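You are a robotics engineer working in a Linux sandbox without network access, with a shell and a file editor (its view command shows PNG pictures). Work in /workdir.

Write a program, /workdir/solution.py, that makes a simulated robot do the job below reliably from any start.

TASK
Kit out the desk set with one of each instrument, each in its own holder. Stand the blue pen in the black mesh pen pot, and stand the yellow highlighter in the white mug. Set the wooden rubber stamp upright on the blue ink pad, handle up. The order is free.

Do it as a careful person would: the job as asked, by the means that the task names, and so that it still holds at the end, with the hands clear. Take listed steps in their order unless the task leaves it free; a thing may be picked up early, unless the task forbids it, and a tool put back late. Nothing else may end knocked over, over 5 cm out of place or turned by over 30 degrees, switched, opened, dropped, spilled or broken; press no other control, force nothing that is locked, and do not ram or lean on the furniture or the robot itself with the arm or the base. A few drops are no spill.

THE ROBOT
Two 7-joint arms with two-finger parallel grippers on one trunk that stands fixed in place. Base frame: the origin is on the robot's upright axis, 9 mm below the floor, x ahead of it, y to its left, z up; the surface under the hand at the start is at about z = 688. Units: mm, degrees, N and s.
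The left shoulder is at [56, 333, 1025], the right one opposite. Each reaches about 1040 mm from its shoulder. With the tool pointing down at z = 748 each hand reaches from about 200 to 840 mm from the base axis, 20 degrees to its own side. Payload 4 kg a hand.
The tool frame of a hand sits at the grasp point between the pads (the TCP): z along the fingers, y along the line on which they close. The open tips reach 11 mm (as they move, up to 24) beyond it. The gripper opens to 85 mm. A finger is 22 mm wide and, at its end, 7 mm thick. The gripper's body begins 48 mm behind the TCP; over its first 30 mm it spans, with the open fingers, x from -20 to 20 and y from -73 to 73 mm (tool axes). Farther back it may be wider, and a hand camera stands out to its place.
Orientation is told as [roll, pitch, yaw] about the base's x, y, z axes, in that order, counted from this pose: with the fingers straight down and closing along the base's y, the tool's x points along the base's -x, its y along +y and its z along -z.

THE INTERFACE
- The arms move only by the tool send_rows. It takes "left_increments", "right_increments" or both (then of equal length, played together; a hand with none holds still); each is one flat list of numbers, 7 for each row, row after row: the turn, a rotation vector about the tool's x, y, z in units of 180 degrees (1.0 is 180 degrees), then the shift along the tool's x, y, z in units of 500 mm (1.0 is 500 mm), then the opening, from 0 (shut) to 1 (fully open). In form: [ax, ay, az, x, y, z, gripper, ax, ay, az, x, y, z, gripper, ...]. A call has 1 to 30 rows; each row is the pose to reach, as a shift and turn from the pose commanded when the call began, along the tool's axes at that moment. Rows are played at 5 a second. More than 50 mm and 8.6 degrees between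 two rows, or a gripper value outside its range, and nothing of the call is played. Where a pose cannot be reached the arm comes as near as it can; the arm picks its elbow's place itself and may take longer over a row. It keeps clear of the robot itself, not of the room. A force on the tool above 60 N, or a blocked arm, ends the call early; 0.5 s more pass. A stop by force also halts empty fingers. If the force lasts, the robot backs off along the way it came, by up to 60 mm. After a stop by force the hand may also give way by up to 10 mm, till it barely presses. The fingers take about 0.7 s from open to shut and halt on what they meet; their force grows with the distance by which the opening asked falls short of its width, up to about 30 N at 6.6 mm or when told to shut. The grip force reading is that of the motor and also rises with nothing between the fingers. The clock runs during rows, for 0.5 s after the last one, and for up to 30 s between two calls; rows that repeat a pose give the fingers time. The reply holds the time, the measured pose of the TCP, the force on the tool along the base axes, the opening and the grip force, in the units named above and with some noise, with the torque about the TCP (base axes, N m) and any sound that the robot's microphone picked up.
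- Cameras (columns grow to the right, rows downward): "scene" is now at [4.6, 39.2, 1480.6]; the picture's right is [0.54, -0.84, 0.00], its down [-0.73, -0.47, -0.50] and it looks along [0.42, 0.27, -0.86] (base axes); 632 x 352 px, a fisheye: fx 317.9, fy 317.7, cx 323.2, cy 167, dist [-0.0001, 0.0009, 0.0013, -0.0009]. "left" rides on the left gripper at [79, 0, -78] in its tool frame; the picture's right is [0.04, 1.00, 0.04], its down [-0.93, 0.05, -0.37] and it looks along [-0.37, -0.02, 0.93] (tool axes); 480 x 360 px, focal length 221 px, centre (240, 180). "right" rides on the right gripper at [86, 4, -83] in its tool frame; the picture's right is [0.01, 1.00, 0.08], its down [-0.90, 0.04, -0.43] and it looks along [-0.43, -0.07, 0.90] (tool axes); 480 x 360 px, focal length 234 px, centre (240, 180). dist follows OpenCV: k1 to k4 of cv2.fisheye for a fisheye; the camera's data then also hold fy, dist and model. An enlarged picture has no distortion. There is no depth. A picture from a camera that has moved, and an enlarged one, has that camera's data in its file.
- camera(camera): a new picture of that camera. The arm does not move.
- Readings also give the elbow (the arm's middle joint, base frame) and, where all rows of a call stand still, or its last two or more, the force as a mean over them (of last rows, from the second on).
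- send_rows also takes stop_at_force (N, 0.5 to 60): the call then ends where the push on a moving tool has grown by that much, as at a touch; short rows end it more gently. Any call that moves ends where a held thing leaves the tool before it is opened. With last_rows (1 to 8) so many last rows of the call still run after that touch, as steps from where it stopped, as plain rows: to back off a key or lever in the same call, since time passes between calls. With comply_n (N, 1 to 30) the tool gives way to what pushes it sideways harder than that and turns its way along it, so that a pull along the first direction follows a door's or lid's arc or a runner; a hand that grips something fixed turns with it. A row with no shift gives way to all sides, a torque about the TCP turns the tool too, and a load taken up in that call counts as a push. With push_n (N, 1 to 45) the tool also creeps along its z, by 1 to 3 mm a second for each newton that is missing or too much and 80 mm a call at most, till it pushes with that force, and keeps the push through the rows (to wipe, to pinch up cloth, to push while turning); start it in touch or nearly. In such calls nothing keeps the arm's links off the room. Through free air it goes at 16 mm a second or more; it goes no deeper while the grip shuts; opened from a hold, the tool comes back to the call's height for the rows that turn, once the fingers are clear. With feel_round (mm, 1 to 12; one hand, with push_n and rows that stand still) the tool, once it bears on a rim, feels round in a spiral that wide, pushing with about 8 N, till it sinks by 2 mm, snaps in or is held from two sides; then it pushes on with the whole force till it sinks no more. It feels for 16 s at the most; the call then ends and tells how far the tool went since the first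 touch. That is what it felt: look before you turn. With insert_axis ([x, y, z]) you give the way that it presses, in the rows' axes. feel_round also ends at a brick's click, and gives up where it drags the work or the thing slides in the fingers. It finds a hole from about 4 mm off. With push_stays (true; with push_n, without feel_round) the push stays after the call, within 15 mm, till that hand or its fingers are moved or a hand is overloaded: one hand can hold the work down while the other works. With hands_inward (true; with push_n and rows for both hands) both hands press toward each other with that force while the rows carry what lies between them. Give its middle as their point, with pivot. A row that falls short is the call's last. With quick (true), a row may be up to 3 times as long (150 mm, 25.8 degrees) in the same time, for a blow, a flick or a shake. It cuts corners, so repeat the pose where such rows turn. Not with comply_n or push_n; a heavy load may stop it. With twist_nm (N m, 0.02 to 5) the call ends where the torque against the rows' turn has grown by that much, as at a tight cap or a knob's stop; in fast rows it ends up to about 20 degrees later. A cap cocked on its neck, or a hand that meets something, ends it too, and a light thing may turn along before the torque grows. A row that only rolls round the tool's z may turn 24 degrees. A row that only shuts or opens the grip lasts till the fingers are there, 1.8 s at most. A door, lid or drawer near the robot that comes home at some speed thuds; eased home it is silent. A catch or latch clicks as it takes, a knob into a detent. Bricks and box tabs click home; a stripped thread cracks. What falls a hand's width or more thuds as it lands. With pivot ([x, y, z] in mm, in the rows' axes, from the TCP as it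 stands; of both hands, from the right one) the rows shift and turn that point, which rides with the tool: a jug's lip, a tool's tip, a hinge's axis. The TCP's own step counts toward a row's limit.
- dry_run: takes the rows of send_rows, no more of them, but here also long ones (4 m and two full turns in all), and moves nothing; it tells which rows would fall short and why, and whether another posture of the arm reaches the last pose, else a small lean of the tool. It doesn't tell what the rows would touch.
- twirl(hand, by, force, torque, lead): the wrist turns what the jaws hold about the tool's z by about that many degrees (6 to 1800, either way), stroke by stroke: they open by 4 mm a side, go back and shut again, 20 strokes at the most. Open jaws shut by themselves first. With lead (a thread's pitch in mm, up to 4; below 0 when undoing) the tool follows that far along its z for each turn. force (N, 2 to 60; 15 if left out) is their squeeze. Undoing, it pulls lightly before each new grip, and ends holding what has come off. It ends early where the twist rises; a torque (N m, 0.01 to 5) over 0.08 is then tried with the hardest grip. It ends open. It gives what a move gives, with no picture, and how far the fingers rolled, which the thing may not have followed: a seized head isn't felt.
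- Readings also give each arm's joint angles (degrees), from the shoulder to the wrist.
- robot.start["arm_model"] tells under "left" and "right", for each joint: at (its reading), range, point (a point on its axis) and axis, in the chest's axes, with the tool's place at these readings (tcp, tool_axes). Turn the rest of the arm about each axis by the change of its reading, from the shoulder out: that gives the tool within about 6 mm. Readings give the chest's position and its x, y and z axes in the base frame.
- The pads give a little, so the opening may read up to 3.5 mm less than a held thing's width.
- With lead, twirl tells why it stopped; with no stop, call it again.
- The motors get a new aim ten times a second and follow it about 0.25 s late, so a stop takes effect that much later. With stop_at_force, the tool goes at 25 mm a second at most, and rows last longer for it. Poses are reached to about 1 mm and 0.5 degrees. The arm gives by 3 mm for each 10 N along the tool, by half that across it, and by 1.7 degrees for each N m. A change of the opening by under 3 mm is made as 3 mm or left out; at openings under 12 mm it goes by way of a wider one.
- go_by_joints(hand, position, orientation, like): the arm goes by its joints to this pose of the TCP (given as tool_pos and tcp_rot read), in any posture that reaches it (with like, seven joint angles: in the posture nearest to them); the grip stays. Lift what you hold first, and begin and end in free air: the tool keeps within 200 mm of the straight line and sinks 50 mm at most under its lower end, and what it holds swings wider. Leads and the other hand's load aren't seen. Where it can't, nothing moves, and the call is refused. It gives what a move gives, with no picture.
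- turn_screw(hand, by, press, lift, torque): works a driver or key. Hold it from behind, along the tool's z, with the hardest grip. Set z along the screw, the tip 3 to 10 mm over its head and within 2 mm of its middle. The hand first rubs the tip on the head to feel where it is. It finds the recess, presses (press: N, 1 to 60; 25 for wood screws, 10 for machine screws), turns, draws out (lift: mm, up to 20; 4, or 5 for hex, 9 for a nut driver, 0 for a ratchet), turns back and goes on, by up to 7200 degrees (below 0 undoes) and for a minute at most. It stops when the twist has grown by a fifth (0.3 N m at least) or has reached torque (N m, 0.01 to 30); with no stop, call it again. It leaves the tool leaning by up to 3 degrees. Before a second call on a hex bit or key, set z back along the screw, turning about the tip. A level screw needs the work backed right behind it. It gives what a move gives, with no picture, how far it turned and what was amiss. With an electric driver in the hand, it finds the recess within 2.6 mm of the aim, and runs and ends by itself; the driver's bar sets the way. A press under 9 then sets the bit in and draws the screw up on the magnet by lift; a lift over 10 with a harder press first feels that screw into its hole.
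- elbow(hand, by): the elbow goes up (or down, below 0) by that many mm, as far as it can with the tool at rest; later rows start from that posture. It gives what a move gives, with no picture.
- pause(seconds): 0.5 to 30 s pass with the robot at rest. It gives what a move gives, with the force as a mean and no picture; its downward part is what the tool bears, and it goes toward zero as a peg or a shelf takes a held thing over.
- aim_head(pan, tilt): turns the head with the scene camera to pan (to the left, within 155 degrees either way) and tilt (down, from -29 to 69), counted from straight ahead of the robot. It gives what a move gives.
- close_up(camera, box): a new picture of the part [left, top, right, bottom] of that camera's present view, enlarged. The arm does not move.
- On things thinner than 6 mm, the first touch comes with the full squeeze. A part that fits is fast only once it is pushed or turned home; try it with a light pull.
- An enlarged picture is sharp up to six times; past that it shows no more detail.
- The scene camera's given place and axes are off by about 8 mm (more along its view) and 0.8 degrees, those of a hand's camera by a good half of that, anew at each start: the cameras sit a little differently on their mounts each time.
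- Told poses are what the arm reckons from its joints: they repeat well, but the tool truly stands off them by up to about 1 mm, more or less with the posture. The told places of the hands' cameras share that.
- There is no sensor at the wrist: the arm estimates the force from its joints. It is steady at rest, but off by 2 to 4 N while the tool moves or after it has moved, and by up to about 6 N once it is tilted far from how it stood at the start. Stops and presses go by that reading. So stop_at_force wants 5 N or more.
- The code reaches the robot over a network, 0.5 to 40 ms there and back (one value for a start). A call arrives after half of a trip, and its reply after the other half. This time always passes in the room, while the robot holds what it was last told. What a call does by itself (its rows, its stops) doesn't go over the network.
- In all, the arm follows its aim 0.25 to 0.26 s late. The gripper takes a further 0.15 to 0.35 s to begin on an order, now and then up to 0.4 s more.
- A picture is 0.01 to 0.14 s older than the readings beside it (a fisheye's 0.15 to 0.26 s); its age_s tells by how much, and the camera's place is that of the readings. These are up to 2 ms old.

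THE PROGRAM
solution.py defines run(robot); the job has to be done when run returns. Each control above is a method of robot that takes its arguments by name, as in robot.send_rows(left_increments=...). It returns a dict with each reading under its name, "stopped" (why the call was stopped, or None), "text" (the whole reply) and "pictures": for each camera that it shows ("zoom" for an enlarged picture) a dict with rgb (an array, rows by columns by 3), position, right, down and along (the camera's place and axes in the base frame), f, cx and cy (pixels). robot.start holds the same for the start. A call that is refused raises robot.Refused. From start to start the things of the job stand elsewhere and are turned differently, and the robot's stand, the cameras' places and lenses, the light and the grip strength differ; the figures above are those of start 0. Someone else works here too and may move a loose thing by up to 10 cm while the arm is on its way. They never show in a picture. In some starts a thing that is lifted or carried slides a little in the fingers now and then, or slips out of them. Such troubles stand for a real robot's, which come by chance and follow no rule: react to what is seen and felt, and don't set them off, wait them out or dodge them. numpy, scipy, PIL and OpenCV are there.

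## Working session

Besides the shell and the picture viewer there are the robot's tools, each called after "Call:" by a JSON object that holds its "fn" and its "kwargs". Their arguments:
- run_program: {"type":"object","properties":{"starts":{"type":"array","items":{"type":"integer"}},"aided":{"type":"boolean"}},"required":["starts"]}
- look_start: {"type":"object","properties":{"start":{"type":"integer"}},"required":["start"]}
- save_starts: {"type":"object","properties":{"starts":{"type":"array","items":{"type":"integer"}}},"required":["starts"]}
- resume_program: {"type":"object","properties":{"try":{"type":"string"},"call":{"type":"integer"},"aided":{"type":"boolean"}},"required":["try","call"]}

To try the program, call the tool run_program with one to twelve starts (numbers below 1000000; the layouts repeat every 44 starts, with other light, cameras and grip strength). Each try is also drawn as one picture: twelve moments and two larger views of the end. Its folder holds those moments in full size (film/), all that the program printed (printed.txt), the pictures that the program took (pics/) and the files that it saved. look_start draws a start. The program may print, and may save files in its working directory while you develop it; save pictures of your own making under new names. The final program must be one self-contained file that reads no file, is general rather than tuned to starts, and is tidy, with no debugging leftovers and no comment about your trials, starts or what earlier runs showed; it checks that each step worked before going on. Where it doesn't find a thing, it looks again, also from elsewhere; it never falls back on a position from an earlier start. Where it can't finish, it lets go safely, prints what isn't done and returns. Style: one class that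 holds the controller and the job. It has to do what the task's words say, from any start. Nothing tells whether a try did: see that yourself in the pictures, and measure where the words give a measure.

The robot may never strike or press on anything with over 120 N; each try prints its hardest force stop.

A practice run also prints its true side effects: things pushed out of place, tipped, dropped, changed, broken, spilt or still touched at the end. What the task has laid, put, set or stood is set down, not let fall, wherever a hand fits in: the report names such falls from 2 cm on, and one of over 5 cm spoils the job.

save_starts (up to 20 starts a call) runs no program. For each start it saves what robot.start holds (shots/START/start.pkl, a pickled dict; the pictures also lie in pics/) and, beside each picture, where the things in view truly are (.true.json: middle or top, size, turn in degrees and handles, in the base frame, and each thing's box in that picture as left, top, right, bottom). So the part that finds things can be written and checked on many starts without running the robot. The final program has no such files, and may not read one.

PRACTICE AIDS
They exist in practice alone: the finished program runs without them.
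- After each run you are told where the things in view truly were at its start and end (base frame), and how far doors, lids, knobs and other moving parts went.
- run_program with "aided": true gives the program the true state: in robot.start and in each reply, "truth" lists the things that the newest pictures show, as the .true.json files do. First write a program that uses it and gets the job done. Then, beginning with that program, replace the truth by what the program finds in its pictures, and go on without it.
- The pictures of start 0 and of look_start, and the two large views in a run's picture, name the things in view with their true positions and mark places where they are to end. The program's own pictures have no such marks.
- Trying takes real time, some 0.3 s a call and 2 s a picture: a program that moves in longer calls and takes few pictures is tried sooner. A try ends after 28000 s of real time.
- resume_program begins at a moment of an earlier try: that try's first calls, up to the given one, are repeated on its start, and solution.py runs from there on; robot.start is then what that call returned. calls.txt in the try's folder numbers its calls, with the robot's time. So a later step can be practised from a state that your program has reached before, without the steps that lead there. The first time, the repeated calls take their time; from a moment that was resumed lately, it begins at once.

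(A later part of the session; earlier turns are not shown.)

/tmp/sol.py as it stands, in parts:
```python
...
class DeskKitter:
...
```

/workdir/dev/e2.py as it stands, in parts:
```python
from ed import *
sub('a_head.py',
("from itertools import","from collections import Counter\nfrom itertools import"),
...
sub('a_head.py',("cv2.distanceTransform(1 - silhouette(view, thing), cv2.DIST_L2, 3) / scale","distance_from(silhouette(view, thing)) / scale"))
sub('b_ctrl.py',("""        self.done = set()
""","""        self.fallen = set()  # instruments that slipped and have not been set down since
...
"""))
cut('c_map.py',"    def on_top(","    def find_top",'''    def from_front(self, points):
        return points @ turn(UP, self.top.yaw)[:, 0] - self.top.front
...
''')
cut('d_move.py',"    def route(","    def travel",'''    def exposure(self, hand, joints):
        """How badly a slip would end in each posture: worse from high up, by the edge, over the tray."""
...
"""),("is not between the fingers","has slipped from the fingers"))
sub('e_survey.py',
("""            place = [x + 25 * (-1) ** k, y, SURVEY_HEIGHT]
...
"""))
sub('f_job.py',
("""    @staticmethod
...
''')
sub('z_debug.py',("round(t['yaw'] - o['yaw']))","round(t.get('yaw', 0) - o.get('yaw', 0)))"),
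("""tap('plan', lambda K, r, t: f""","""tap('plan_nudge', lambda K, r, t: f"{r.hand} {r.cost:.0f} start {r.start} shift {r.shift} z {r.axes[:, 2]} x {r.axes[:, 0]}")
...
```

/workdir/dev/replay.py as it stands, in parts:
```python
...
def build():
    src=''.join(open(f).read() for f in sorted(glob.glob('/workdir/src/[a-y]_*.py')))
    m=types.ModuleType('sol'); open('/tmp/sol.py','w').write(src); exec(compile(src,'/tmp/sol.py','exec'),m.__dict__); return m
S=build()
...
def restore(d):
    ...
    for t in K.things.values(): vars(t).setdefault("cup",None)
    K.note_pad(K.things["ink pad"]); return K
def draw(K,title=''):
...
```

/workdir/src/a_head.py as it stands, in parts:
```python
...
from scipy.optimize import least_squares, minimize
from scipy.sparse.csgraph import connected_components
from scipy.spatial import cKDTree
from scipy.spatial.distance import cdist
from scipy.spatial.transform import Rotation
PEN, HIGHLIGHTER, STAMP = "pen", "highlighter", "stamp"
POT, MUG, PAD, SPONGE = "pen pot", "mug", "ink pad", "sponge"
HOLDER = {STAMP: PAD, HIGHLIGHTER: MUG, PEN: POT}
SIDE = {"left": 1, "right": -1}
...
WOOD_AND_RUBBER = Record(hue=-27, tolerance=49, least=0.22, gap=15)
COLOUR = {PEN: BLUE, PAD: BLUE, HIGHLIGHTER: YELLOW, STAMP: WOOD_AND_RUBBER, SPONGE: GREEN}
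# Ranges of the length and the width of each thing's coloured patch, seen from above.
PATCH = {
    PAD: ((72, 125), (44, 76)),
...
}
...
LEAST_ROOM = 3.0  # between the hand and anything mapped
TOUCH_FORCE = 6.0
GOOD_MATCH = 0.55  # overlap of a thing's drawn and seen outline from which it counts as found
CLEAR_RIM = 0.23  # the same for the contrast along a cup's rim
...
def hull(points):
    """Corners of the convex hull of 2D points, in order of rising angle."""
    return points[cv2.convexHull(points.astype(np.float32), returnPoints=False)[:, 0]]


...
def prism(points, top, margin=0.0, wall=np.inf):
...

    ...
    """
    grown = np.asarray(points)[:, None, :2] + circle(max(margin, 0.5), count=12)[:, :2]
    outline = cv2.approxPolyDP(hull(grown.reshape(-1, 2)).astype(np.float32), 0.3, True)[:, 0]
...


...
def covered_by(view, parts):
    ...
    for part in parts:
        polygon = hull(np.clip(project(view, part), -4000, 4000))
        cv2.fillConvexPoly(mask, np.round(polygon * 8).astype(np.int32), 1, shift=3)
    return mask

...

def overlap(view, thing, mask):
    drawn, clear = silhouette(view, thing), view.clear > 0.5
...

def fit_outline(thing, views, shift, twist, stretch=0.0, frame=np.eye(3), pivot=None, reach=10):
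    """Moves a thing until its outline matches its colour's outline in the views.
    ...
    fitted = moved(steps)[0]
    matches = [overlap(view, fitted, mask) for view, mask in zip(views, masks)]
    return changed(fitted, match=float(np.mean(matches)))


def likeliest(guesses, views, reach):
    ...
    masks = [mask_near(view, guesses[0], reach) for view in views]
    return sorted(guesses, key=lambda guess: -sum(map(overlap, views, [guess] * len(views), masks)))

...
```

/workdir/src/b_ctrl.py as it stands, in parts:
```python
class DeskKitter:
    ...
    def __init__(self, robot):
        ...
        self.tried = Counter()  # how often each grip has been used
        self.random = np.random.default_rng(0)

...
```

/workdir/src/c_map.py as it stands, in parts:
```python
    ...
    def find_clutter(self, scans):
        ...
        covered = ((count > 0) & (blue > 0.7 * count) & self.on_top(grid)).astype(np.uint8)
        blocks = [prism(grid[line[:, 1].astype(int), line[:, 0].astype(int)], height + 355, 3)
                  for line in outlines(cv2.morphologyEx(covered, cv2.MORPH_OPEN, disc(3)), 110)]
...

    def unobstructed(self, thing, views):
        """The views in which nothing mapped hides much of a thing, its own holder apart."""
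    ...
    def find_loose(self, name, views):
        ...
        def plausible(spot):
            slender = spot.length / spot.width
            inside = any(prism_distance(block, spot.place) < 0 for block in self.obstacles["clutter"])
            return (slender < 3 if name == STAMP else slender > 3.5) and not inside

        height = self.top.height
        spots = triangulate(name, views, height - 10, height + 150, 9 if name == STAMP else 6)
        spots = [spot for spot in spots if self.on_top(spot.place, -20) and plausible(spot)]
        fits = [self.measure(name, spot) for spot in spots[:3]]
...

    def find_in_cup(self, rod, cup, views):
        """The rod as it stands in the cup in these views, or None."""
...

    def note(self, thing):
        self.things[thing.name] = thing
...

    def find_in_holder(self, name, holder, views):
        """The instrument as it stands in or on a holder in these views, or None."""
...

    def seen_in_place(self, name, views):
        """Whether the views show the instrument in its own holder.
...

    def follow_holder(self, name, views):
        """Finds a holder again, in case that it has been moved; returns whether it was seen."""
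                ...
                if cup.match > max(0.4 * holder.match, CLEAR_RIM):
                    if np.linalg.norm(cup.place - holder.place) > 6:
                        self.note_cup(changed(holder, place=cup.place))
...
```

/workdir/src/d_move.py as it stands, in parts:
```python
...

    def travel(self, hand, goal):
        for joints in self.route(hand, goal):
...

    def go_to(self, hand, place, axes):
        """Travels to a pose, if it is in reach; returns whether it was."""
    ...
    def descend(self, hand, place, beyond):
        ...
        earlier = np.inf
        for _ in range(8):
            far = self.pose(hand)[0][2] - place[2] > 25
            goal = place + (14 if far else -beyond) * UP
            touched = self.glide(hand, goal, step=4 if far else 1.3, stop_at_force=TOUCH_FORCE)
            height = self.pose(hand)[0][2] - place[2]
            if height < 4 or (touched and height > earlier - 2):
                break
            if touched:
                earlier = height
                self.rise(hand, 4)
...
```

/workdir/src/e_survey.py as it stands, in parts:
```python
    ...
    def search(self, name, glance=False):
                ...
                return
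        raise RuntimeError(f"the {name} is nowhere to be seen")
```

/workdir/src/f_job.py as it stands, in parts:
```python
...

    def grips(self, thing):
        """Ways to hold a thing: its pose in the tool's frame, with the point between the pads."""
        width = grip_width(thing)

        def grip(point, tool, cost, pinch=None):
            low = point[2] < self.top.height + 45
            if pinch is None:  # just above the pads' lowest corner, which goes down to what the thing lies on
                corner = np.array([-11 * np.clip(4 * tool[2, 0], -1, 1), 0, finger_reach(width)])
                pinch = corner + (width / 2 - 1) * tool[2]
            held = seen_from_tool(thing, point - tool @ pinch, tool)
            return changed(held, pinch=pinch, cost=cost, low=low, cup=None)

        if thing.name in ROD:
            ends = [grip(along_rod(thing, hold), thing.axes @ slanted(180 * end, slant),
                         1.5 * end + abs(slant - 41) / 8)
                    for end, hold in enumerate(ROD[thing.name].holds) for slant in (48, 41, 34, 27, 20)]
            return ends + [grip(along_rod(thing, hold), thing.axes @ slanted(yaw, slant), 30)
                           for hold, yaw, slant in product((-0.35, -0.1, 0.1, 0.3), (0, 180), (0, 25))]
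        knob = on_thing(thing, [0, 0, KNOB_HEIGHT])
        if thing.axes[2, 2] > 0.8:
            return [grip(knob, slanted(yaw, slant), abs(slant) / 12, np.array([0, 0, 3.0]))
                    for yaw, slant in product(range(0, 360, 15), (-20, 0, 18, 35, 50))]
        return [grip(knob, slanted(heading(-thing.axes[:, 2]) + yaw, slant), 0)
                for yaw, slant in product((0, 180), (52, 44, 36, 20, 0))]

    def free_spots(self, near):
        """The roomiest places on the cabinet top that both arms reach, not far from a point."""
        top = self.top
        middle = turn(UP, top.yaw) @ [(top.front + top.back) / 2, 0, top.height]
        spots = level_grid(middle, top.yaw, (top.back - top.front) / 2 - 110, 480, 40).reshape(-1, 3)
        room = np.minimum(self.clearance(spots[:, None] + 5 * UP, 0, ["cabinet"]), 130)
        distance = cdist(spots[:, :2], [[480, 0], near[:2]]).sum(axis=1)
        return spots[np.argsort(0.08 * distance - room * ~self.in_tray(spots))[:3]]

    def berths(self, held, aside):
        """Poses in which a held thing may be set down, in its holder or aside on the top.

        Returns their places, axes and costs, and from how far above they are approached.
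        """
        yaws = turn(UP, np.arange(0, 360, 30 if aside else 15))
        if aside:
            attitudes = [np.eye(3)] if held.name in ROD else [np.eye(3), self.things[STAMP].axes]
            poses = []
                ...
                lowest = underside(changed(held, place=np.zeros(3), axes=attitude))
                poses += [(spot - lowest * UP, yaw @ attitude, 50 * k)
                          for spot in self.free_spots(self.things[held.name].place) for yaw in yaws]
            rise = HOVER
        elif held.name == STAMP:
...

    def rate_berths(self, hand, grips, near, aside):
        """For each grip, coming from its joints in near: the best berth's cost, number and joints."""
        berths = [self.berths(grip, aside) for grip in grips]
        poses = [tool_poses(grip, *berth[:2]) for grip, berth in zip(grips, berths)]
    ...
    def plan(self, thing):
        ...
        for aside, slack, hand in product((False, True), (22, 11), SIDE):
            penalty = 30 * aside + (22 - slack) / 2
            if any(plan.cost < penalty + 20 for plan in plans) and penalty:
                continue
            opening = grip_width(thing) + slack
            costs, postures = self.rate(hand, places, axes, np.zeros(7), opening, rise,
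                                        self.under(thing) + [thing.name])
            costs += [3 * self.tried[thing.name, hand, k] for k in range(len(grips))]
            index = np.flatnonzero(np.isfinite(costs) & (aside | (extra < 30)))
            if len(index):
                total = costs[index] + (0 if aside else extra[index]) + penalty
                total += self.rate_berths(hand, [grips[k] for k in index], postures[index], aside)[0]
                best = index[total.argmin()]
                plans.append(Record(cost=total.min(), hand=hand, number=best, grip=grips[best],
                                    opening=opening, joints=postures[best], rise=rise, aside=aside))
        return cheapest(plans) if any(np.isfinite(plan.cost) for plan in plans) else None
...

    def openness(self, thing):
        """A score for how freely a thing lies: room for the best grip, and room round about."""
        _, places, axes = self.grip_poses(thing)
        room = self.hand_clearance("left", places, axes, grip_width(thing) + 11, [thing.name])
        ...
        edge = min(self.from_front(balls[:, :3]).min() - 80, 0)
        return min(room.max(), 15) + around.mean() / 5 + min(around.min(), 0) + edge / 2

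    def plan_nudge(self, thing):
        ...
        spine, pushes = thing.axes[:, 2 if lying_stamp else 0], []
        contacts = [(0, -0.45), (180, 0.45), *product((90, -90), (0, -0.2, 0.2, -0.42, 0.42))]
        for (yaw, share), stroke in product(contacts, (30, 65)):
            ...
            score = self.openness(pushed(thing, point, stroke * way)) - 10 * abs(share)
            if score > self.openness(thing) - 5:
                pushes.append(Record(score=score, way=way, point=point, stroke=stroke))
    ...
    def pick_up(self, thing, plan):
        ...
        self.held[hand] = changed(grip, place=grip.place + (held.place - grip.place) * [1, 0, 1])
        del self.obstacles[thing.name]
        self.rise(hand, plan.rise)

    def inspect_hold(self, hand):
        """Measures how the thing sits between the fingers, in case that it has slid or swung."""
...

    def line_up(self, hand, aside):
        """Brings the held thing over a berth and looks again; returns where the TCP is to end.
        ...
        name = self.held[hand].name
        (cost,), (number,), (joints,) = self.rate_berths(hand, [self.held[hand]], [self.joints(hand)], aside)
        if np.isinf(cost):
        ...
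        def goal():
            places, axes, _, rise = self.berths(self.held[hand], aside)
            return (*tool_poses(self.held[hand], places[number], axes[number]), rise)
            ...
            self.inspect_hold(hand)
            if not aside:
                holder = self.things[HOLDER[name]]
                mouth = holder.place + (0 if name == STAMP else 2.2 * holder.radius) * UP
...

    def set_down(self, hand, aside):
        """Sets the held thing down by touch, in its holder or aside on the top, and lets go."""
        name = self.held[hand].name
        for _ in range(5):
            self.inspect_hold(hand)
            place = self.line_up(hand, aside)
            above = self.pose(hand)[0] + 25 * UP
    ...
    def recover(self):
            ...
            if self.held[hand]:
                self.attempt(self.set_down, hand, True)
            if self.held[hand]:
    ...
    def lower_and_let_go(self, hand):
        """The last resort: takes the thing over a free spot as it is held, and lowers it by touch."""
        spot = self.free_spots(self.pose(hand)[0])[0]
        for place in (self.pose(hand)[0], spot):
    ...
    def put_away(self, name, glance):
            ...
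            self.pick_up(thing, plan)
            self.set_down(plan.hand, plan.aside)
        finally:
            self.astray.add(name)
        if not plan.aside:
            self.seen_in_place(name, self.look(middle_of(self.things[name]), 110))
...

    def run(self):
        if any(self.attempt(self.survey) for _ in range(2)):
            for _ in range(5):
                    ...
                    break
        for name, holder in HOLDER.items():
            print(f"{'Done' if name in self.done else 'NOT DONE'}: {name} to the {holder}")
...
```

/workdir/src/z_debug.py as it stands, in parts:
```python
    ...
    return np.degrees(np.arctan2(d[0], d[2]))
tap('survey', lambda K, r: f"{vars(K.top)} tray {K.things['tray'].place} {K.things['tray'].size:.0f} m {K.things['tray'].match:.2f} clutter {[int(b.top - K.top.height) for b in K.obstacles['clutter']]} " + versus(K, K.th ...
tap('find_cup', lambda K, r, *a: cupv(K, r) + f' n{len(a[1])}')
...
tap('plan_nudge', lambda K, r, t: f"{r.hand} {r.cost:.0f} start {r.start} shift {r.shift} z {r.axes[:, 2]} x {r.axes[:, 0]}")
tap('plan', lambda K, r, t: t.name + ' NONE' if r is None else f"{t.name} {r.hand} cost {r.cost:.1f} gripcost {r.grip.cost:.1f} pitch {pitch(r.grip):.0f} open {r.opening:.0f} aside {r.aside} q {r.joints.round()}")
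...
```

```bash
cd /workdir/dev && cp -r ../src src_017 && python3 - <<'E'
from ed import *
sub('a_head.py',('POT, MUG, PAD, SPONGE = "pen pot", "mug", "ink pad", "sponge"\n','POT, MUG, PAD = "pen pot", "mug", "ink pad"\nFILE, SPONGE, TALL = CLUTTER = "magazine file", "sponge", "tall things"\n'),
("SPONGE: GREEN}\n","SPONGE: GREEN}\nLOOKALIKES = {PEN: (PAD, FILE), HIGHLIGHTER: (STAMP, SPONGE), STAMP: (HIGHLIGHTER, SPONGE)}\n"),
('''    matches = [overlap(view, fitted, mask) for view, mask in zip(views, masks)]
    return changed(fitted, match=float(np.mean(matches)))
''','''    return changed(fitted, match=overlap(fitted, views, masks))
'''),
("    return sorted(guesses, key=lambda guess: -sum(map(overlap, views, [guess] * len(views), masks)))","    return sorted(guesses, key=lambda guess: -overlap(guess, views, masks))"),
('''        polygon = hull(np.clip(project(view, part), -4000, 4000))
        cv2.fillConvexPoly(mask, np.round(polygon * 8).astype(np.int32), 1, shift=3)
''','''        ahead = part[(part - view.place) @ view.axes[:, 2] > 20]
        if len(ahead):
            polygon = hull(np.clip(project(view, ahead), -4000, 4000))
            cv2.fillConvexPoly(mask, np.round(polygon * 8).astype(np.int32), 1, shift=3)
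'''))
cut('a_head.py','def overlap(','def fit_outline(','''def overlap(thing, views, masks):
    """How well a thing covers its colour's masks; a view counts by how much of it is in sight."""
    total, weight = 0.0, 0.0
    for view, mask in zip(views, masks):
        drawn, clear = silhouette(view, thing), view.clear > 0.5
        in_sight = drawn[clear].sum() / max(drawn.sum(), 1)
        total += in_sight * np.sum((drawn & mask)[clear]) / max(np.sum((drawn | mask)[clear]), 1)
        weight += in_sight
    return total / max(weight, 0.25 * len(views), 0.4)


def looks_changed(before, after):
    """Whether two glimpses of a held thing differ by more than a fringe along its outline."""
    difference = (before.mask ^ after.mask) * (before.clear & after.clear)
    difference = cv2.morphologyEx(difference, cv2.MORPH_OPEN, disc(0.7 * before.scale))
    return difference.sum() >= 0.045 * before.mask[before.clear & after.clear].sum()


''')
# clutter
cut('c_map.py','''        blocks = [prism(grid[line[:, 1]''','    def unobstructed(','''        covered = cv2.morphologyEx(covered, cv2.MORPH_OPEN, disc(3))
        self.obstacles[FILE] = [prism(grid[tuple(line.astype(int).T[::-1])], height + 355, 3)
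                                for line in outlines(covered, 110)]
        self.obstacles[SPONGE] = []
        for spot in triangulate(SPONGE, views, height + 10, height + 50, 6)[:1]:
            view, line = min(spot.sightings, key=lambda s: np.linalg.norm(s[0].place - spot.place))
            outline = onto_level(view, line, spot.place[2])
            self.obstacles[SPONGE] = [prism(outline, spot.place[2] + 6, 2)]
        self.obstacles[TALL] = self.tall_things(scans)

    def tall_things(self, scans):
        """Obstacles round whatever stereo vision shows to stand well above the top, unmapped."""
        height, points = self.top.height, np.zeros((0, 3))
        levels = height + np.r_[-700, -450, -300, -200, -130, -80, -40, np.arange(-12, 370, 6)]
        for scan in scans:
            for before, view, after in zip(scan, scan[1:], scan[2:]):
                found = stereo_points(view, (before, after), levels)
                behind = onto_level(view, project(view, found), height)
                points = np.vstack([points, found[self.from_front(behind) > 15]])
        points = points[self.on_top(points, 15) & (points[:, 2] > height + 125)]
        for block in self.obstacles[FILE]:
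            points = points[prism_distance(block, points) > 25]
        cells = tuple(np.clip(points[:, :2] / 4 + 300, 0, 599).astype(int).T)
        taken = np.zeros((600, 600), np.uint8)
        taken[cells] = 1
        group = cv2.connectedComponents(cv2.dilate(taken, disc(2)))[1][cells]
        clusters = [points[group == label] for label in np.flatnonzero(np.bincount(group) > 60)]
        return [prism(cluster, cluster[:, 2].max() + 20, 12) for cluster in clusters
                if cluster[:, 2].min() < height + 260]

    def without_lookalikes(self, name, view):
        """The view with the other things of about an instrument's colour blanked out."""
        parts = []
        for other in set(LOOKALIKES[name]) & set(self.obstacles):
            if other in CLUTTER:
                parts += [np.array([[*corner, z] for corner in block.outline
                                    for z in np.linspace(self.top.height, block.top, 5)])
                          for block in self.obstacles[other]]
            else:
                parts += [on_thing(self.things[other], part) for part in coloured_parts(other)]
        kept = distance_from(covered_by(view, parts)) > 0.012 * view.f
        return changed(view, clear=view.clear * kept, chroma=view.chroma * kept)

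''')
sub('a_head.py',("from scipy.sparse.csgraph import connected_components\nfrom scipy.spatial import cKDTree\n",""),
('''    grown = np.asarray(points)[:, None, :2] + circle''','''    grown = hull(np.asarray(points)[:, :2])[:, None] + circle'''),
("points.astype(np.float32), returnPoints=False","points.astype(np.float32, order=\"C\"), returnPoints=False"))
sub('c_map.py',('''            inside = any(prism_distance(block, spot.place) < 0 for block in self.obstacles["clutter"])
''','''            inside = any(prism_distance(block, spot.place) < 0
                         for kind in CLUTTER for block in self.obstacles[kind])
'''),
('''        height = self.top.height
        spots = triangulate(name''','''        height = self.top.height
        views = [changed(self.without_lookalikes(name, view), clear=view.clear) for view in views]
        spots = triangulate(name'''))
cut('c_map.py','    def find_in_cup(','    def note(self','''    def find_at_cup(self, rod, cup, views):
        """The rod as it stands in the cup, or leans on it from outside, in these views; or None."""
        views = [over_rim(view, cup) for view in views]
        floor = cup.place + CUP_FLOOR[cup.name] * UP
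        depth, guesses = cup.rim - floor[2], []
        stances = [(0, 0), *product([0.78], (0, 11, 19, 27, 34)), (1.15, 0), (1.15, -18)]
        for (offset, lean), yaw, end in product(stances, range(0, 360, 20), (1, -1)):
            upward = turn(UP, yaw) @ turn([0, 1, 0], lean)[:, 2]
            at_rim = floor + turn(UP, yaw) @ [offset * cup.radius, 0, depth]
            place = at_rim + upward * (rod.size / 2 - depth / upward[2])
            guesses.append(changed(rod, place=place, axes=rod_axes(end * upward)))
        fits = [fit_outline(guess, views, (5, 9, 9), (0, 10, 10), frame=guess.axes)
                for guess in likeliest(guesses, views, 1.3 * cup.radius)[:3]]
        for fit in sorted(fits, key=lambda fit: -fit.match):
            low, high = sorted(along_rod(fit, [-0.5, 0.5]) - floor, key=lambda end: end[2])
            if fit.match > 0.8 * GOOD_MATCH and low[2] < depth / 2 and high[2] > depth - 8:
                halfway = low + (high - low) * (depth / 2 - low[2]) / (high - low)[2]
                seated = np.hypot(*halfway[:2]) < cup.radius - 4
                return changed(fit, axes=rod_axes(fit.axes[:, 0]), cup=cup, seated=seated)
        return None

    def find_on_pad(self, stamp, pad, views):
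        """The stamp as it stands upright on the pad in these views, or None."""
        guesses = [changed(stamp, place=pad.place, axes=turn(UP, yaw) @ pad.axes)
                   for yaw in range(0, 180, 15)]
        fit = fit_outline(likeliest(guesses, views, 20)[0], views, (9, 9, 4), (5, 5, 15))
        rubber = on_thing(fit, corners((-0.37, 0.37), (-0.18, 0.18), [0]))
        within = np.abs((rubber - pad.place) @ pad.axes) < [0.5 * pad.size, 0.32 * pad.size, 10]
        return changed(fit, seated=True) if within.all() and fit.match > GOOD_MATCH else None

''')
cut('c_map.py','    def find_in_holder(','    def follow_holder(','''    def find_at_holder(self, name, holder, views):
        """The instrument as it stands at a holder in these views, or None."""
        place = self.things[holder].place
        views = [view for view in views if shows(view, place + 70 * UP)[0]]
        views = sorted(views, key=lambda view: -pixels_per_mm(view, place))[:4]
        if name not in self.things or len(views) < 2:
            return None
        if name in ROD:
            self.follow_holder(holder, views)
        find = self.find_at_cup if name in ROD else self.find_on_pad
        views = [self.without_lookalikes(name, view) for view in views]
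        return find(self.things[name], self.things[holder], views)

    def seen_at_holder(self, name, views):
        """Whether the views show the instrument at its own holder.

        If it is properly seated it counts as done, unless it fell there: then it is set down anew.
        """
        found = self.find_at_holder(name, HOLDER[name], views)
        if found:
            self.note(found)
            if found.seated and name not in self.fallen:
                self.done.add(name)
            self.fallen.discard(name)
        return found is not None

''')
sub('c_map.py',("holder.place) > 6:","holder.place) > 4:"))
import re
for f in ('e_survey.py','f_job.py','z_debug.py'):
    p='/workdir/src/'+f; s=open(p).read()
    s=s.replace('seen_in_place','seen_at_holder').replace('find_in_holder','find_at_holder').replace('find_in_cup','find_at_cup').replace("for b in K.obstacles['clutter']","for c in CLUTTER for b in K.obstacles[c]")
    open(p,'w').write(s)
cut('d_move.py','    def travel(','    def go_to(','''    def take_posture(self, hand, joints, halvings=2):
        """Moves an arm by its joints; a move that the robot refuses is tried in two halves."""
        (tcp,), (tool,), _, _ = forward(self.arms[hand], joints)
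        angles = Rotation.from_matrix(tool @ FINGERS_DOWN).as_euler("xyz", degrees=True)
        try:
            self.readings = self.robot.go_by_joints(
                hand=hand, position=tcp.tolist(), orientation=angles.tolist(), like=joints.tolist())
        except self.robot.Refused:
            if not halvings:
                raise
            for stop in ((self.joints(hand) + joints) / 2, joints):
                self.take_posture(hand, stop, halvings - 1)
        self.check_grip(hand)
        if self.readings["stopped"]:
            raise RuntimeError(self.readings["stopped"])

    def travel(self, hand, goal):
        for joints in self.route(hand, goal):
            self.take_posture(hand, joints)

''')
sub('f_job.py',('''        del self.obstacles[thing.name]
        self.rise''','''        del self.obstacles[thing.name]
        self.held[hand].glimpse = self.glimpse(hand)
        self.rise'''))
cut('f_job.py','    def inspect_hold(','    def line_up(','''    def glimpse(self, hand):
        """The held thing's colour as the hand's own camera sees it."""
        thing = carried(self.held[hand], *self.pose(hand))
        view = self.without_lookalikes(thing.name, self.snap(hand))
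        return Record(mask=mask_near(view, thing, 20), clear=view.clear > 0.5,
                      scale=pixels_per_mm(view, middle_of(thing)))

    def inspect_hold(self, hand):
        """Looks whether the thing has slid or swung between the fingers, and measures it if so."""
        held, (tcp, tool), glimpse = self.held[hand], self.pose(hand), self.glimpse(hand)
        if not looks_changed(held.glimpse, glimpse):
            return
        thing, pinch = carried(held, tcp, tool), tcp + tool @ held.pinch
        views = self.unobstructed(thing, self.look(middle_of(thing), 0.85 * thing.size))
        views = [self.without_lookalikes(thing.name, view) for view in views]
        self.check_grip(hand)
        swings = turn(tool[:, 1], sorted(range(-100, 101, 5), key=abs))
        guesses = [changed(thing, place=pinch + swing @ (thing.place - pinch), axes=swing @ thing.axes)
                   for swing in swings]
        fits = [fit_outline(guess, views, (6, 1, 6), (2, 10, 2), frame=tool, pivot=pinch, reach=15)
                for guess in (thing, likeliest(guesses, views, 25)[0])]
        seen = fits[int(fits[1].match > fits[0].match + 0.03)]
        if seen.match > GOOD_MATCH:
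            self.held[hand] = changed(seen_from_tool(seen, tcp, tool), glimpse=glimpse)

''')
E
cat t10.py t7.py; grep -n "clutter" replay.py t8.py
```

```text
from t7 import *
from collections import Counter
rng=np.random.default_rng(int(sys.argv[1])); out=[]; C=Counter()
for k in sys.argv[2:]:
    K=load(k); base={n:K.things[n] for n in S.HOLDER}
    for n in S.HOLDER: K.obstacles.pop(n)
    im=draw(K,k); px=lambda P:np.round(np.c_[960-np.array(P)[:,1],1000-np.array(P)[:,0]]/3).astype(np.int32); cnt=0
    while cnt<45:
        n=list(S.HOLDER)[cnt%3]; R=S.turn(S.UP,rng.uniform(0,360))@(S.turn([1,0,0],90) if n=='stamp' else np.eye(3))
        t=S.changed(base[n],place=np.r_[rng.uniform(200,950),rng.uniform(-650,550),0],axes=R)
        tray=bool(K.in_tray(t.place)); t.place[2]=K.top.height+3.7*tray-S.underside(t); b=S.thing_balls(t)
        if not K.on_top(b[:,:3],5).all() or K.clearance(b[:,:3],b[:,3],['cabinet'])<0: continue
        cnt+=1; K.note(t); p=K.plan(t)
        if p: r='aside' if p.aside else 'ok'
        else:
            try: K.plan_nudge(t); r='nudge'
            except RuntimeError: r='none'
        K.obstacles.pop(n); C[n[:3],'tray' if tray else 'top',r]+=1
        col={'ok':(0,160,0),'aside':(255,120,0),'nudge':(0,170,255),'none':(255,0,255)}[r]
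        for q in S.thing_prisms(t): cv2.fillPoly(im,[px(q.outline)],col)
    out.append(im)
mont(out,3,f'm{sys.argv[1]}.png'); print(sorted(C.items()))
from replay import *
def setq(K,h,q,gap):
    p,R,_,_=S.forward(K.arms[h],q); K.readings=dict(K.readings); K.readings.update({h+'_joint angles':q,h+'_tool_pos':p[0],h+'_finger_gap':gap,h+'_tcp_rot':S.Rotation.from_matrix(R[0]@S.FINGERS_DOWN).as_euler('xyz',degrees=True)})
def load(k): return restore(pickle.load(open(f'/workdir/maps/{k}.pkl','rb')))
if __name__=='__main__':
  for k in sys.argv[1:]:
    K=load(k); r0=K.readings
    if k=='14': K.things['pen'].place[:2]=674,356; K.note(K.things['pen'])
    for n in S.HOLDER:
        if n not in K.things: continue
        t=time.time(); K.readings=r0; p=K.plan(K.things[n]); t1=time.time()-t
        if p is None:
            try: r=K.plan_nudge(K.things[n]); print(k,n,'NUDGE',r.hand,round(r.cost),r.start-K.things[n].place,r.shift,r.axes[:,2],r.axes[:,0],f'{time.time()-t:.1f}s')
            except RuntimeError as e: print(k,e,f'{time.time()-t:.1f}s')
            continue
        c,b,q=K.rate_berths(p.hand,[p.grip],[p.joints],p.aside); K.obstacles.pop(n); setq(K,p.hand,p.joints,S.grip_width(p.grip)); K.held[p.hand]=p.grip
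        t=time.time(); s=K.route(p.hand,q[0]); K.held[p.hand]=None; P=S.forward(K.arms[p.hand],np.vstack([p.joints,s]))[0]-[0,0,K.top.height]
        print(k,f"{n[:3]} {p.hand[0]} {p.cost:.0f} {'ASIDE' if p.aside else ''} {t1:.1f}s {time.time()-t:.1f}s",' '.join('%d,%d,%d'%tuple(x) for x in P))
replay.py:28:        for b in bs: cv2.polylines(im,[px(b.outline)],True,(0,0,255) if n=='clutter' else (0,0,0))
replay.py:29:    cv2.putText(im,title+str([int(b.top-K.top.height) for b in K.obstacles['clutter']]),(5,15),0,.5,(255,0,0)); return im
t8.py:5:    K.find_clutter(scans); W=[v for v in V if v.i>last+3][1:]; W=W[1::2][:4]
t8.py:7:    print(d,len(W),[int(b.top-K.top.height) for b in K.obstacles['clutter']],ok,(K.things['pen pot'].place-T['pen pot']['centre'])[:2],round(K.things['pen pot'].match,2),end=' ')
```

```bash
cd /workdir/dev && python3 - <<'E'
from ed import *
sub('f_job.py',('''        """Looks whether the thing has slid or swung between the fingers, and measures it if so."""
        held, (tcp, tool), glimpse = self.held[hand], self.pose(hand), self.glimpse(hand)
        if not looks_changed(held.glimpse, glimpse):
            return
''','''        """Measures how the thing sits in the fingers, if it has slid or is seen from the side."""
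        held, (tcp, tool), glimpse = self.held[hand], self.pose(hand), self.glimpse(hand)
'''),
('''        self.check_grip(hand)
        swings =''','''        self.check_grip(hand)
        if not (looks_changed(held.glimpse, glimpse) or (thing.name in ROD and len(views) > 1)):
            return
        swings ='''))
cut('f_job.py','    def grips(','    def free_spots(','''    def grips(self, thing):
        """Ways to hold a thing: its pose in the tool's frame, with the point between the pads."""
        width = grip_width(thing)

        def grip(point, tool, cost, pinch=None):
            if pinch is None:  # the fingers' lowest corner goes down to what the thing lies on
                corner = [-11 * np.clip(4 * tool[2, 0], -1, 1), 0, finger_reach(width)]
                above = width / 2 - 1 - (width / 2 + 9) * abs(tool[2, 1])
                pinch = corner + max(above, 3.5) * tool[2] * [1, 0, 1]
            held = seen_from_tool(thing, point - tool @ pinch, tool)
            return changed(held, pinch=pinch, cost=cost, cup=None,
                           low=point[2] < self.top.height + 45)

        if thing.name in ROD:
            ends = [grip(along_rod(thing, hold), thing.axes @ slanted(180 * end, slant),
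                         1.5 * end + abs(slant - 41) / 8)
                    for end, hold in enumerate(ROD[thing.name].holds)
                    for slant in (48, 41, 34, 27, 20)]
            return ends + [grip(along_rod(thing, hold), thing.axes @ slanted(*way), MAKESHIFT)
                           for hold in (-0.35, -0.1, 0.1, 0.3) for way in product((0, 180), (0, 25))]
        knob = on_thing(thing, [0, 0, KNOB_HEIGHT])
        if thing.axes[2, 2] > 0.8:
            return [grip(knob, slanted(yaw, slant), abs(slant) / 12, np.array([0, 0, 3.0]))
                    for yaw, slant in product(range(0, 360, 15), (-20, 0, 18, 35, 50))]
        frames = [(turn(UP, heading(thing.axes[:, 2]) + skew) @ turn([1, 0, 0], roll),
                   abs(skew) / 3 + abs(roll))
                  for skew, roll in [*product((0, -22, 22, -44, 44), [0]), (0, -15), (0, 15)]]
        return [grip(knob, frame @ slanted(*way), cost)
                for frame, cost in frames for way in product((0, 180), (52, 44, 36, 20, 0))]

''')
sub('a_head.py',("TOUCH_FORCE = 6.0\n","MAKESHIFT = 30.0  # the cost of a grip that only serves to move a thing aside\nTOUCH_FORCE = 6.0\n"))
sub('f_job.py',("(aside | (extra < 30))","(aside | (extra < MAKESHIFT))"),
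("total = costs[index] + (0 if aside else extra[index]) + penalty","total = costs[index] + extra[index] % MAKESHIFT + penalty"),
("penalty = 30 * aside","penalty = MAKESHIFT * aside"),
('''                poses += [(spot - lowest * UP, yaw @ attitude, 50 * k)
                          for spot in self.free_spots(self.things[held.name].place) for yaw in yaws]
''','''                poses += [(spot - lowest * UP, axes, k * (60 + 15 * axes[0, 2]))
                          for spot in spots for axes in yaws @ attitude]
'''),
('''    def berths(self, held, aside):
        """Poses in which a held thing may be set down, in its holder or aside on the top.

        Returns their''','''    def berths(self, held, spots):
        """Poses in which a held thing may be set down: at the spots, or else in its holder.

        A stamp that can't be stood up at a spot had best lie with its knob towards the robot.
        Returns their'''),
('''        yaws = turn(UP, np.arange(0, 360, 30 if aside else 15))
        if aside:
''','''        yaws = turn(UP, np.arange(0, 360, 30 if spots else 15))
        if spots:
'''),
("        return spots[np.argsort(0.08 * distance - room * ~self.in_tray(spots))[:3]]","        return list(spots[np.argsort(0.08 * distance - room * ~self.in_tray(spots))[:3]])"),
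("def rate_berths(self, hand, grips, near, aside):","def rate_berths(self, hand, grips, near, spots):"),
("self.berths(grip, aside) for","self.berths(grip, spots) for"),
("            opening = grip_width(thing) + slack\n","            opening, spots = grip_width(thing) + slack, self.free_spots(thing) if aside else []\n"),
("postures[index], aside)[0]","postures[index], spots)[0]"),
("rise=rise, aside=aside))","rise=rise, spots=spots))"),
("def free_spots(self, near):","def free_spots(self, thing):"),("not far from a point.","not far from a thing."),
('''5 * UP, 0, ["cabinet"]), 130)''','''5 * UP, 0, ["cabinet", thing.name]), 130)'''),("near[:2]]","thing.place[:2]]"),
("def line_up(self, hand, aside):","def line_up(self, hand, spots):"),("[self.joints(hand)], aside)","[self.joints(hand)], spots)"),
("self.berths(self.held[hand], aside)","self.berths(self.held[hand], spots)"),("            if not aside:\n","            if not spots:\n"),
("def set_down(self, hand, aside):","def set_down(self, hand, spots):"),("in its holder or aside on the top, and lets go.","at one of the spots or else in its holder."),
("self.line_up(hand, aside)","self.line_up(hand, spots)"),("self.attempt(self.set_down, hand, True)","self.attempt(self.set_down, hand, self.free_spots(self.things[self.held[hand].name]))"),
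("spot = self.free_spots(self.pose(hand)[0])[0]","spot = self.free_spots(self.things[self.held[hand].name])[0]"),
("self.set_down(plan.hand, plan.aside)","self.set_down(plan.hand, plan.spots)"),("if not plan.aside:","if not plan.spots:"),
("            if len(index):\n                total","            index = index[np.argsort((costs + extra % MAKESHIFT)[index])[:40]]\n            if len(index):\n                total"),
)
sub('f_job.py',('''    def openness(self, thing):
        """A score for how freely a thing lies: room for the best grip, and room round about."""
''','''    def openness(self, thing):
        """A score for how freely a thing lies: room for a grip and round about, and a spot near."""
'''),
('''        return min(room.max(), 15) + around.mean() / 5 + min(around.min(), 0) + edge / 2
''','''        way = np.linalg.norm(middle_of(thing) - self.free_spots(thing)[0])
        return min(room.max(), 15) + around.mean() / 5 + min(around.min(), 0) + edge / 2 - way / 8
'''),
("            if score > self.openness(thing) - 5:","            if score > present:"),
("        contacts = [(0, -0.45)","        present = self.openness(thing)\n        contacts = [(0, -0.45)"))
sub('z_debug.py',("aside {r.aside}","aside {bool(r.spots)}"))
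E
sed -i "s/if n=='clutter' else/if n in S.CLUTTER else/; s/for b in K.obstacles\['clutter'\]/for c in S.CLUTTER for b in K.obstacles[c]/" replay.py t8.py
sed -i 's/    K.note_pad(K.things\["ink pad"\]); return K/    c=K.obstacles.pop("clutter",None)\n    if c is not None:\n        h=lambda b:b.top-K.top.height\n        K.obstacles[S.FILE]=[b for b in c if b.outline[:,1].mean()<0]; K.obstacles[S.SPONGE]=[b for b in c if h(b)<70]; K.obstacles[S.TALL]=[b for b in c if h(b)>70 and b.outline[:,1].mean()>0]\n    K.note_pad(K.things["ink pad"]); return K/' replay.py
sed -i 's/p\.aside/p.spots/g' t7.py t10.py
cat > t15.py <<'E'
from t7 import *
for k,P in ((12,[((749.6,295.3),31,90),((858.9,198),-26,90),((858.9,198),154,90),((888,167.5),-54,90),((888,167.5),126,90)]),(17,[((534,208),116+180,108),((582.7,91.9),136+180,108),((641.7,126.3),-4,90)])):
    K=load(k); K.obstacles.pop('pen')
    for p,yaw,tilt in P:
        R=S.turn(S.UP,yaw)@(S.turn([1,0,0],90) if tilt==90 else S.turn([0,1,0],108)); t=S.changed(K.things['stamp'],axes=R,place=np.zeros(3)); t.place=np.r_[p,0]-S.middle_of(t); t.place[2]+=K.top.height-S.underside(t); K.note(t)
        t0=time.time(); r=K.plan(t); print(k,p,'knob',R[:,2],end=' ')
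        if r: print(r.hand,round(r.cost),round(r.grip.cost),bool(r.spots),f'{time.time()-t0:.1f}s'); continue
        try: r=K.plan_nudge(t); print('nudge',r.hand,round(r.cost),r.shift,r.axes[:,2],f'{time.time()-t0:.1f}s')
        except RuntimeError as e: print(e,f'{time.time()-t0:.1f}s')
    print(K.top,K.things['tray'].place)
E
python3 t15.py
```

```text
12 (749.6, 295.3) knob [ 0.5 -0.9  0. ] left 90 15 True 7.1s
12 (858.9, 198) knob [-0.4 -0.9  0. ] left 121 15 True 1.4s
12 (858.9, 198) knob [0.4 0.9 0. ] left 111 7 True 1.7s
12 (888, 167.5) knob [-0.8 -0.6  0. ] left 121 15 True 1.2s
12 (888, 167.5) knob [0.8 0.6 0. ] no hand can get at the stamp 2.7s
namespace(height=np.float64(666.8171666463319), yaw=np.float64(6.0), front=np.float64(522.0), back=np.float64(946.0)) [717.6  12.  666.8]
17 (534, 208) knob [ 0.4 -0.9 -0.3] right 56 0 True 10.6s
17 (582.7, 91.9) knob [ 0.7 -0.7 -0.3] right 114 15 True 1.6s
17 (641.7, 126.3) knob [-0.1 -1.   0. ] left 76 15 True 6.3s
namespace(height=np.float64(786.0083952867722), yaw=np.float64(-1.0), front=np.float64(266.0), back=np.float64(758.0)) [ 495.6 -142.8  786. ]
```

```bash
cd /workdir/dev && python3 - <<'E'
from ed import *
sub('b_ctrl.py',("        self.random =","        self.missed = Counter()  # how often each instrument was sought in vain\n        self.random ="))
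sub('e_survey.py',('''        raise RuntimeError(f"the {name} is nowhere to be seen")''','''        self.missed[name] += 1
        raise RuntimeError(f"the {name} is nowhere to be seen")'''))
cut('f_job.py','''            for _ in range(5):
                for name, glance''','''        for name, holder in HOLDER.items():''','''            for _ in range(8):
                for name, glance in product(HOLDER, (True, True, False)):
                    if self.pending(name) and not self.attempt(self.put_away, name, glance):
                        self.attempt(self.recover)
                if not self.attempt(self.review):
                    self.attempt(self.recover)
                if not any(map(self.pending, HOLDER)):
                    break
''')
sub('f_job.py',('''    def run(self):
''','''    def pending(self, name):
        return name not in self.done and self.missed[name] < 4

    def run(self):
'''))
E
./mk.sh; (timeout 550 python3 t10.py 1 12 17 > /tmp/a.txt &  timeout 550 python3 t10.py 2 21 13 > /tmp/b.txt; wait); cat /tmp/a.txt /tmp/b.txt
```

```text
1951 solution.py
[(('hig', 'top', 'aside'), 3), (('hig', 'top', 'nudge'), 3), (('hig', 'top', 'ok'), 24), (('pen', 'top', 'aside'), 4), (('pen', 'top', 'nudge'), 3), (('pen', 'top', 'ok'), 22), (('pen', 'tray', 'none'), 1), (('sta', 'top', 'aside'), 8), (('sta', 'top', 'nudge'), 1), (('sta', 'top', 'ok'), 21)]
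[(('hig', 'top', 'aside'), 4), (('hig', 'top', 'none'), 1), (('hig', 'top', 'ok'), 25), (('pen', 'top', 'aside'), 1), (('pen', 'top', 'nudge'), 3), (('pen', 'top', 'ok'), 24), (('pen', 'tray', 'aside'), 1), (('pen', 'tray', 'none'), 1), (('sta', 'top', 'aside'), 8), (('sta', 'top', 'ok'), 21), (('sta', 'tray', 'nudge'), 1)]
```

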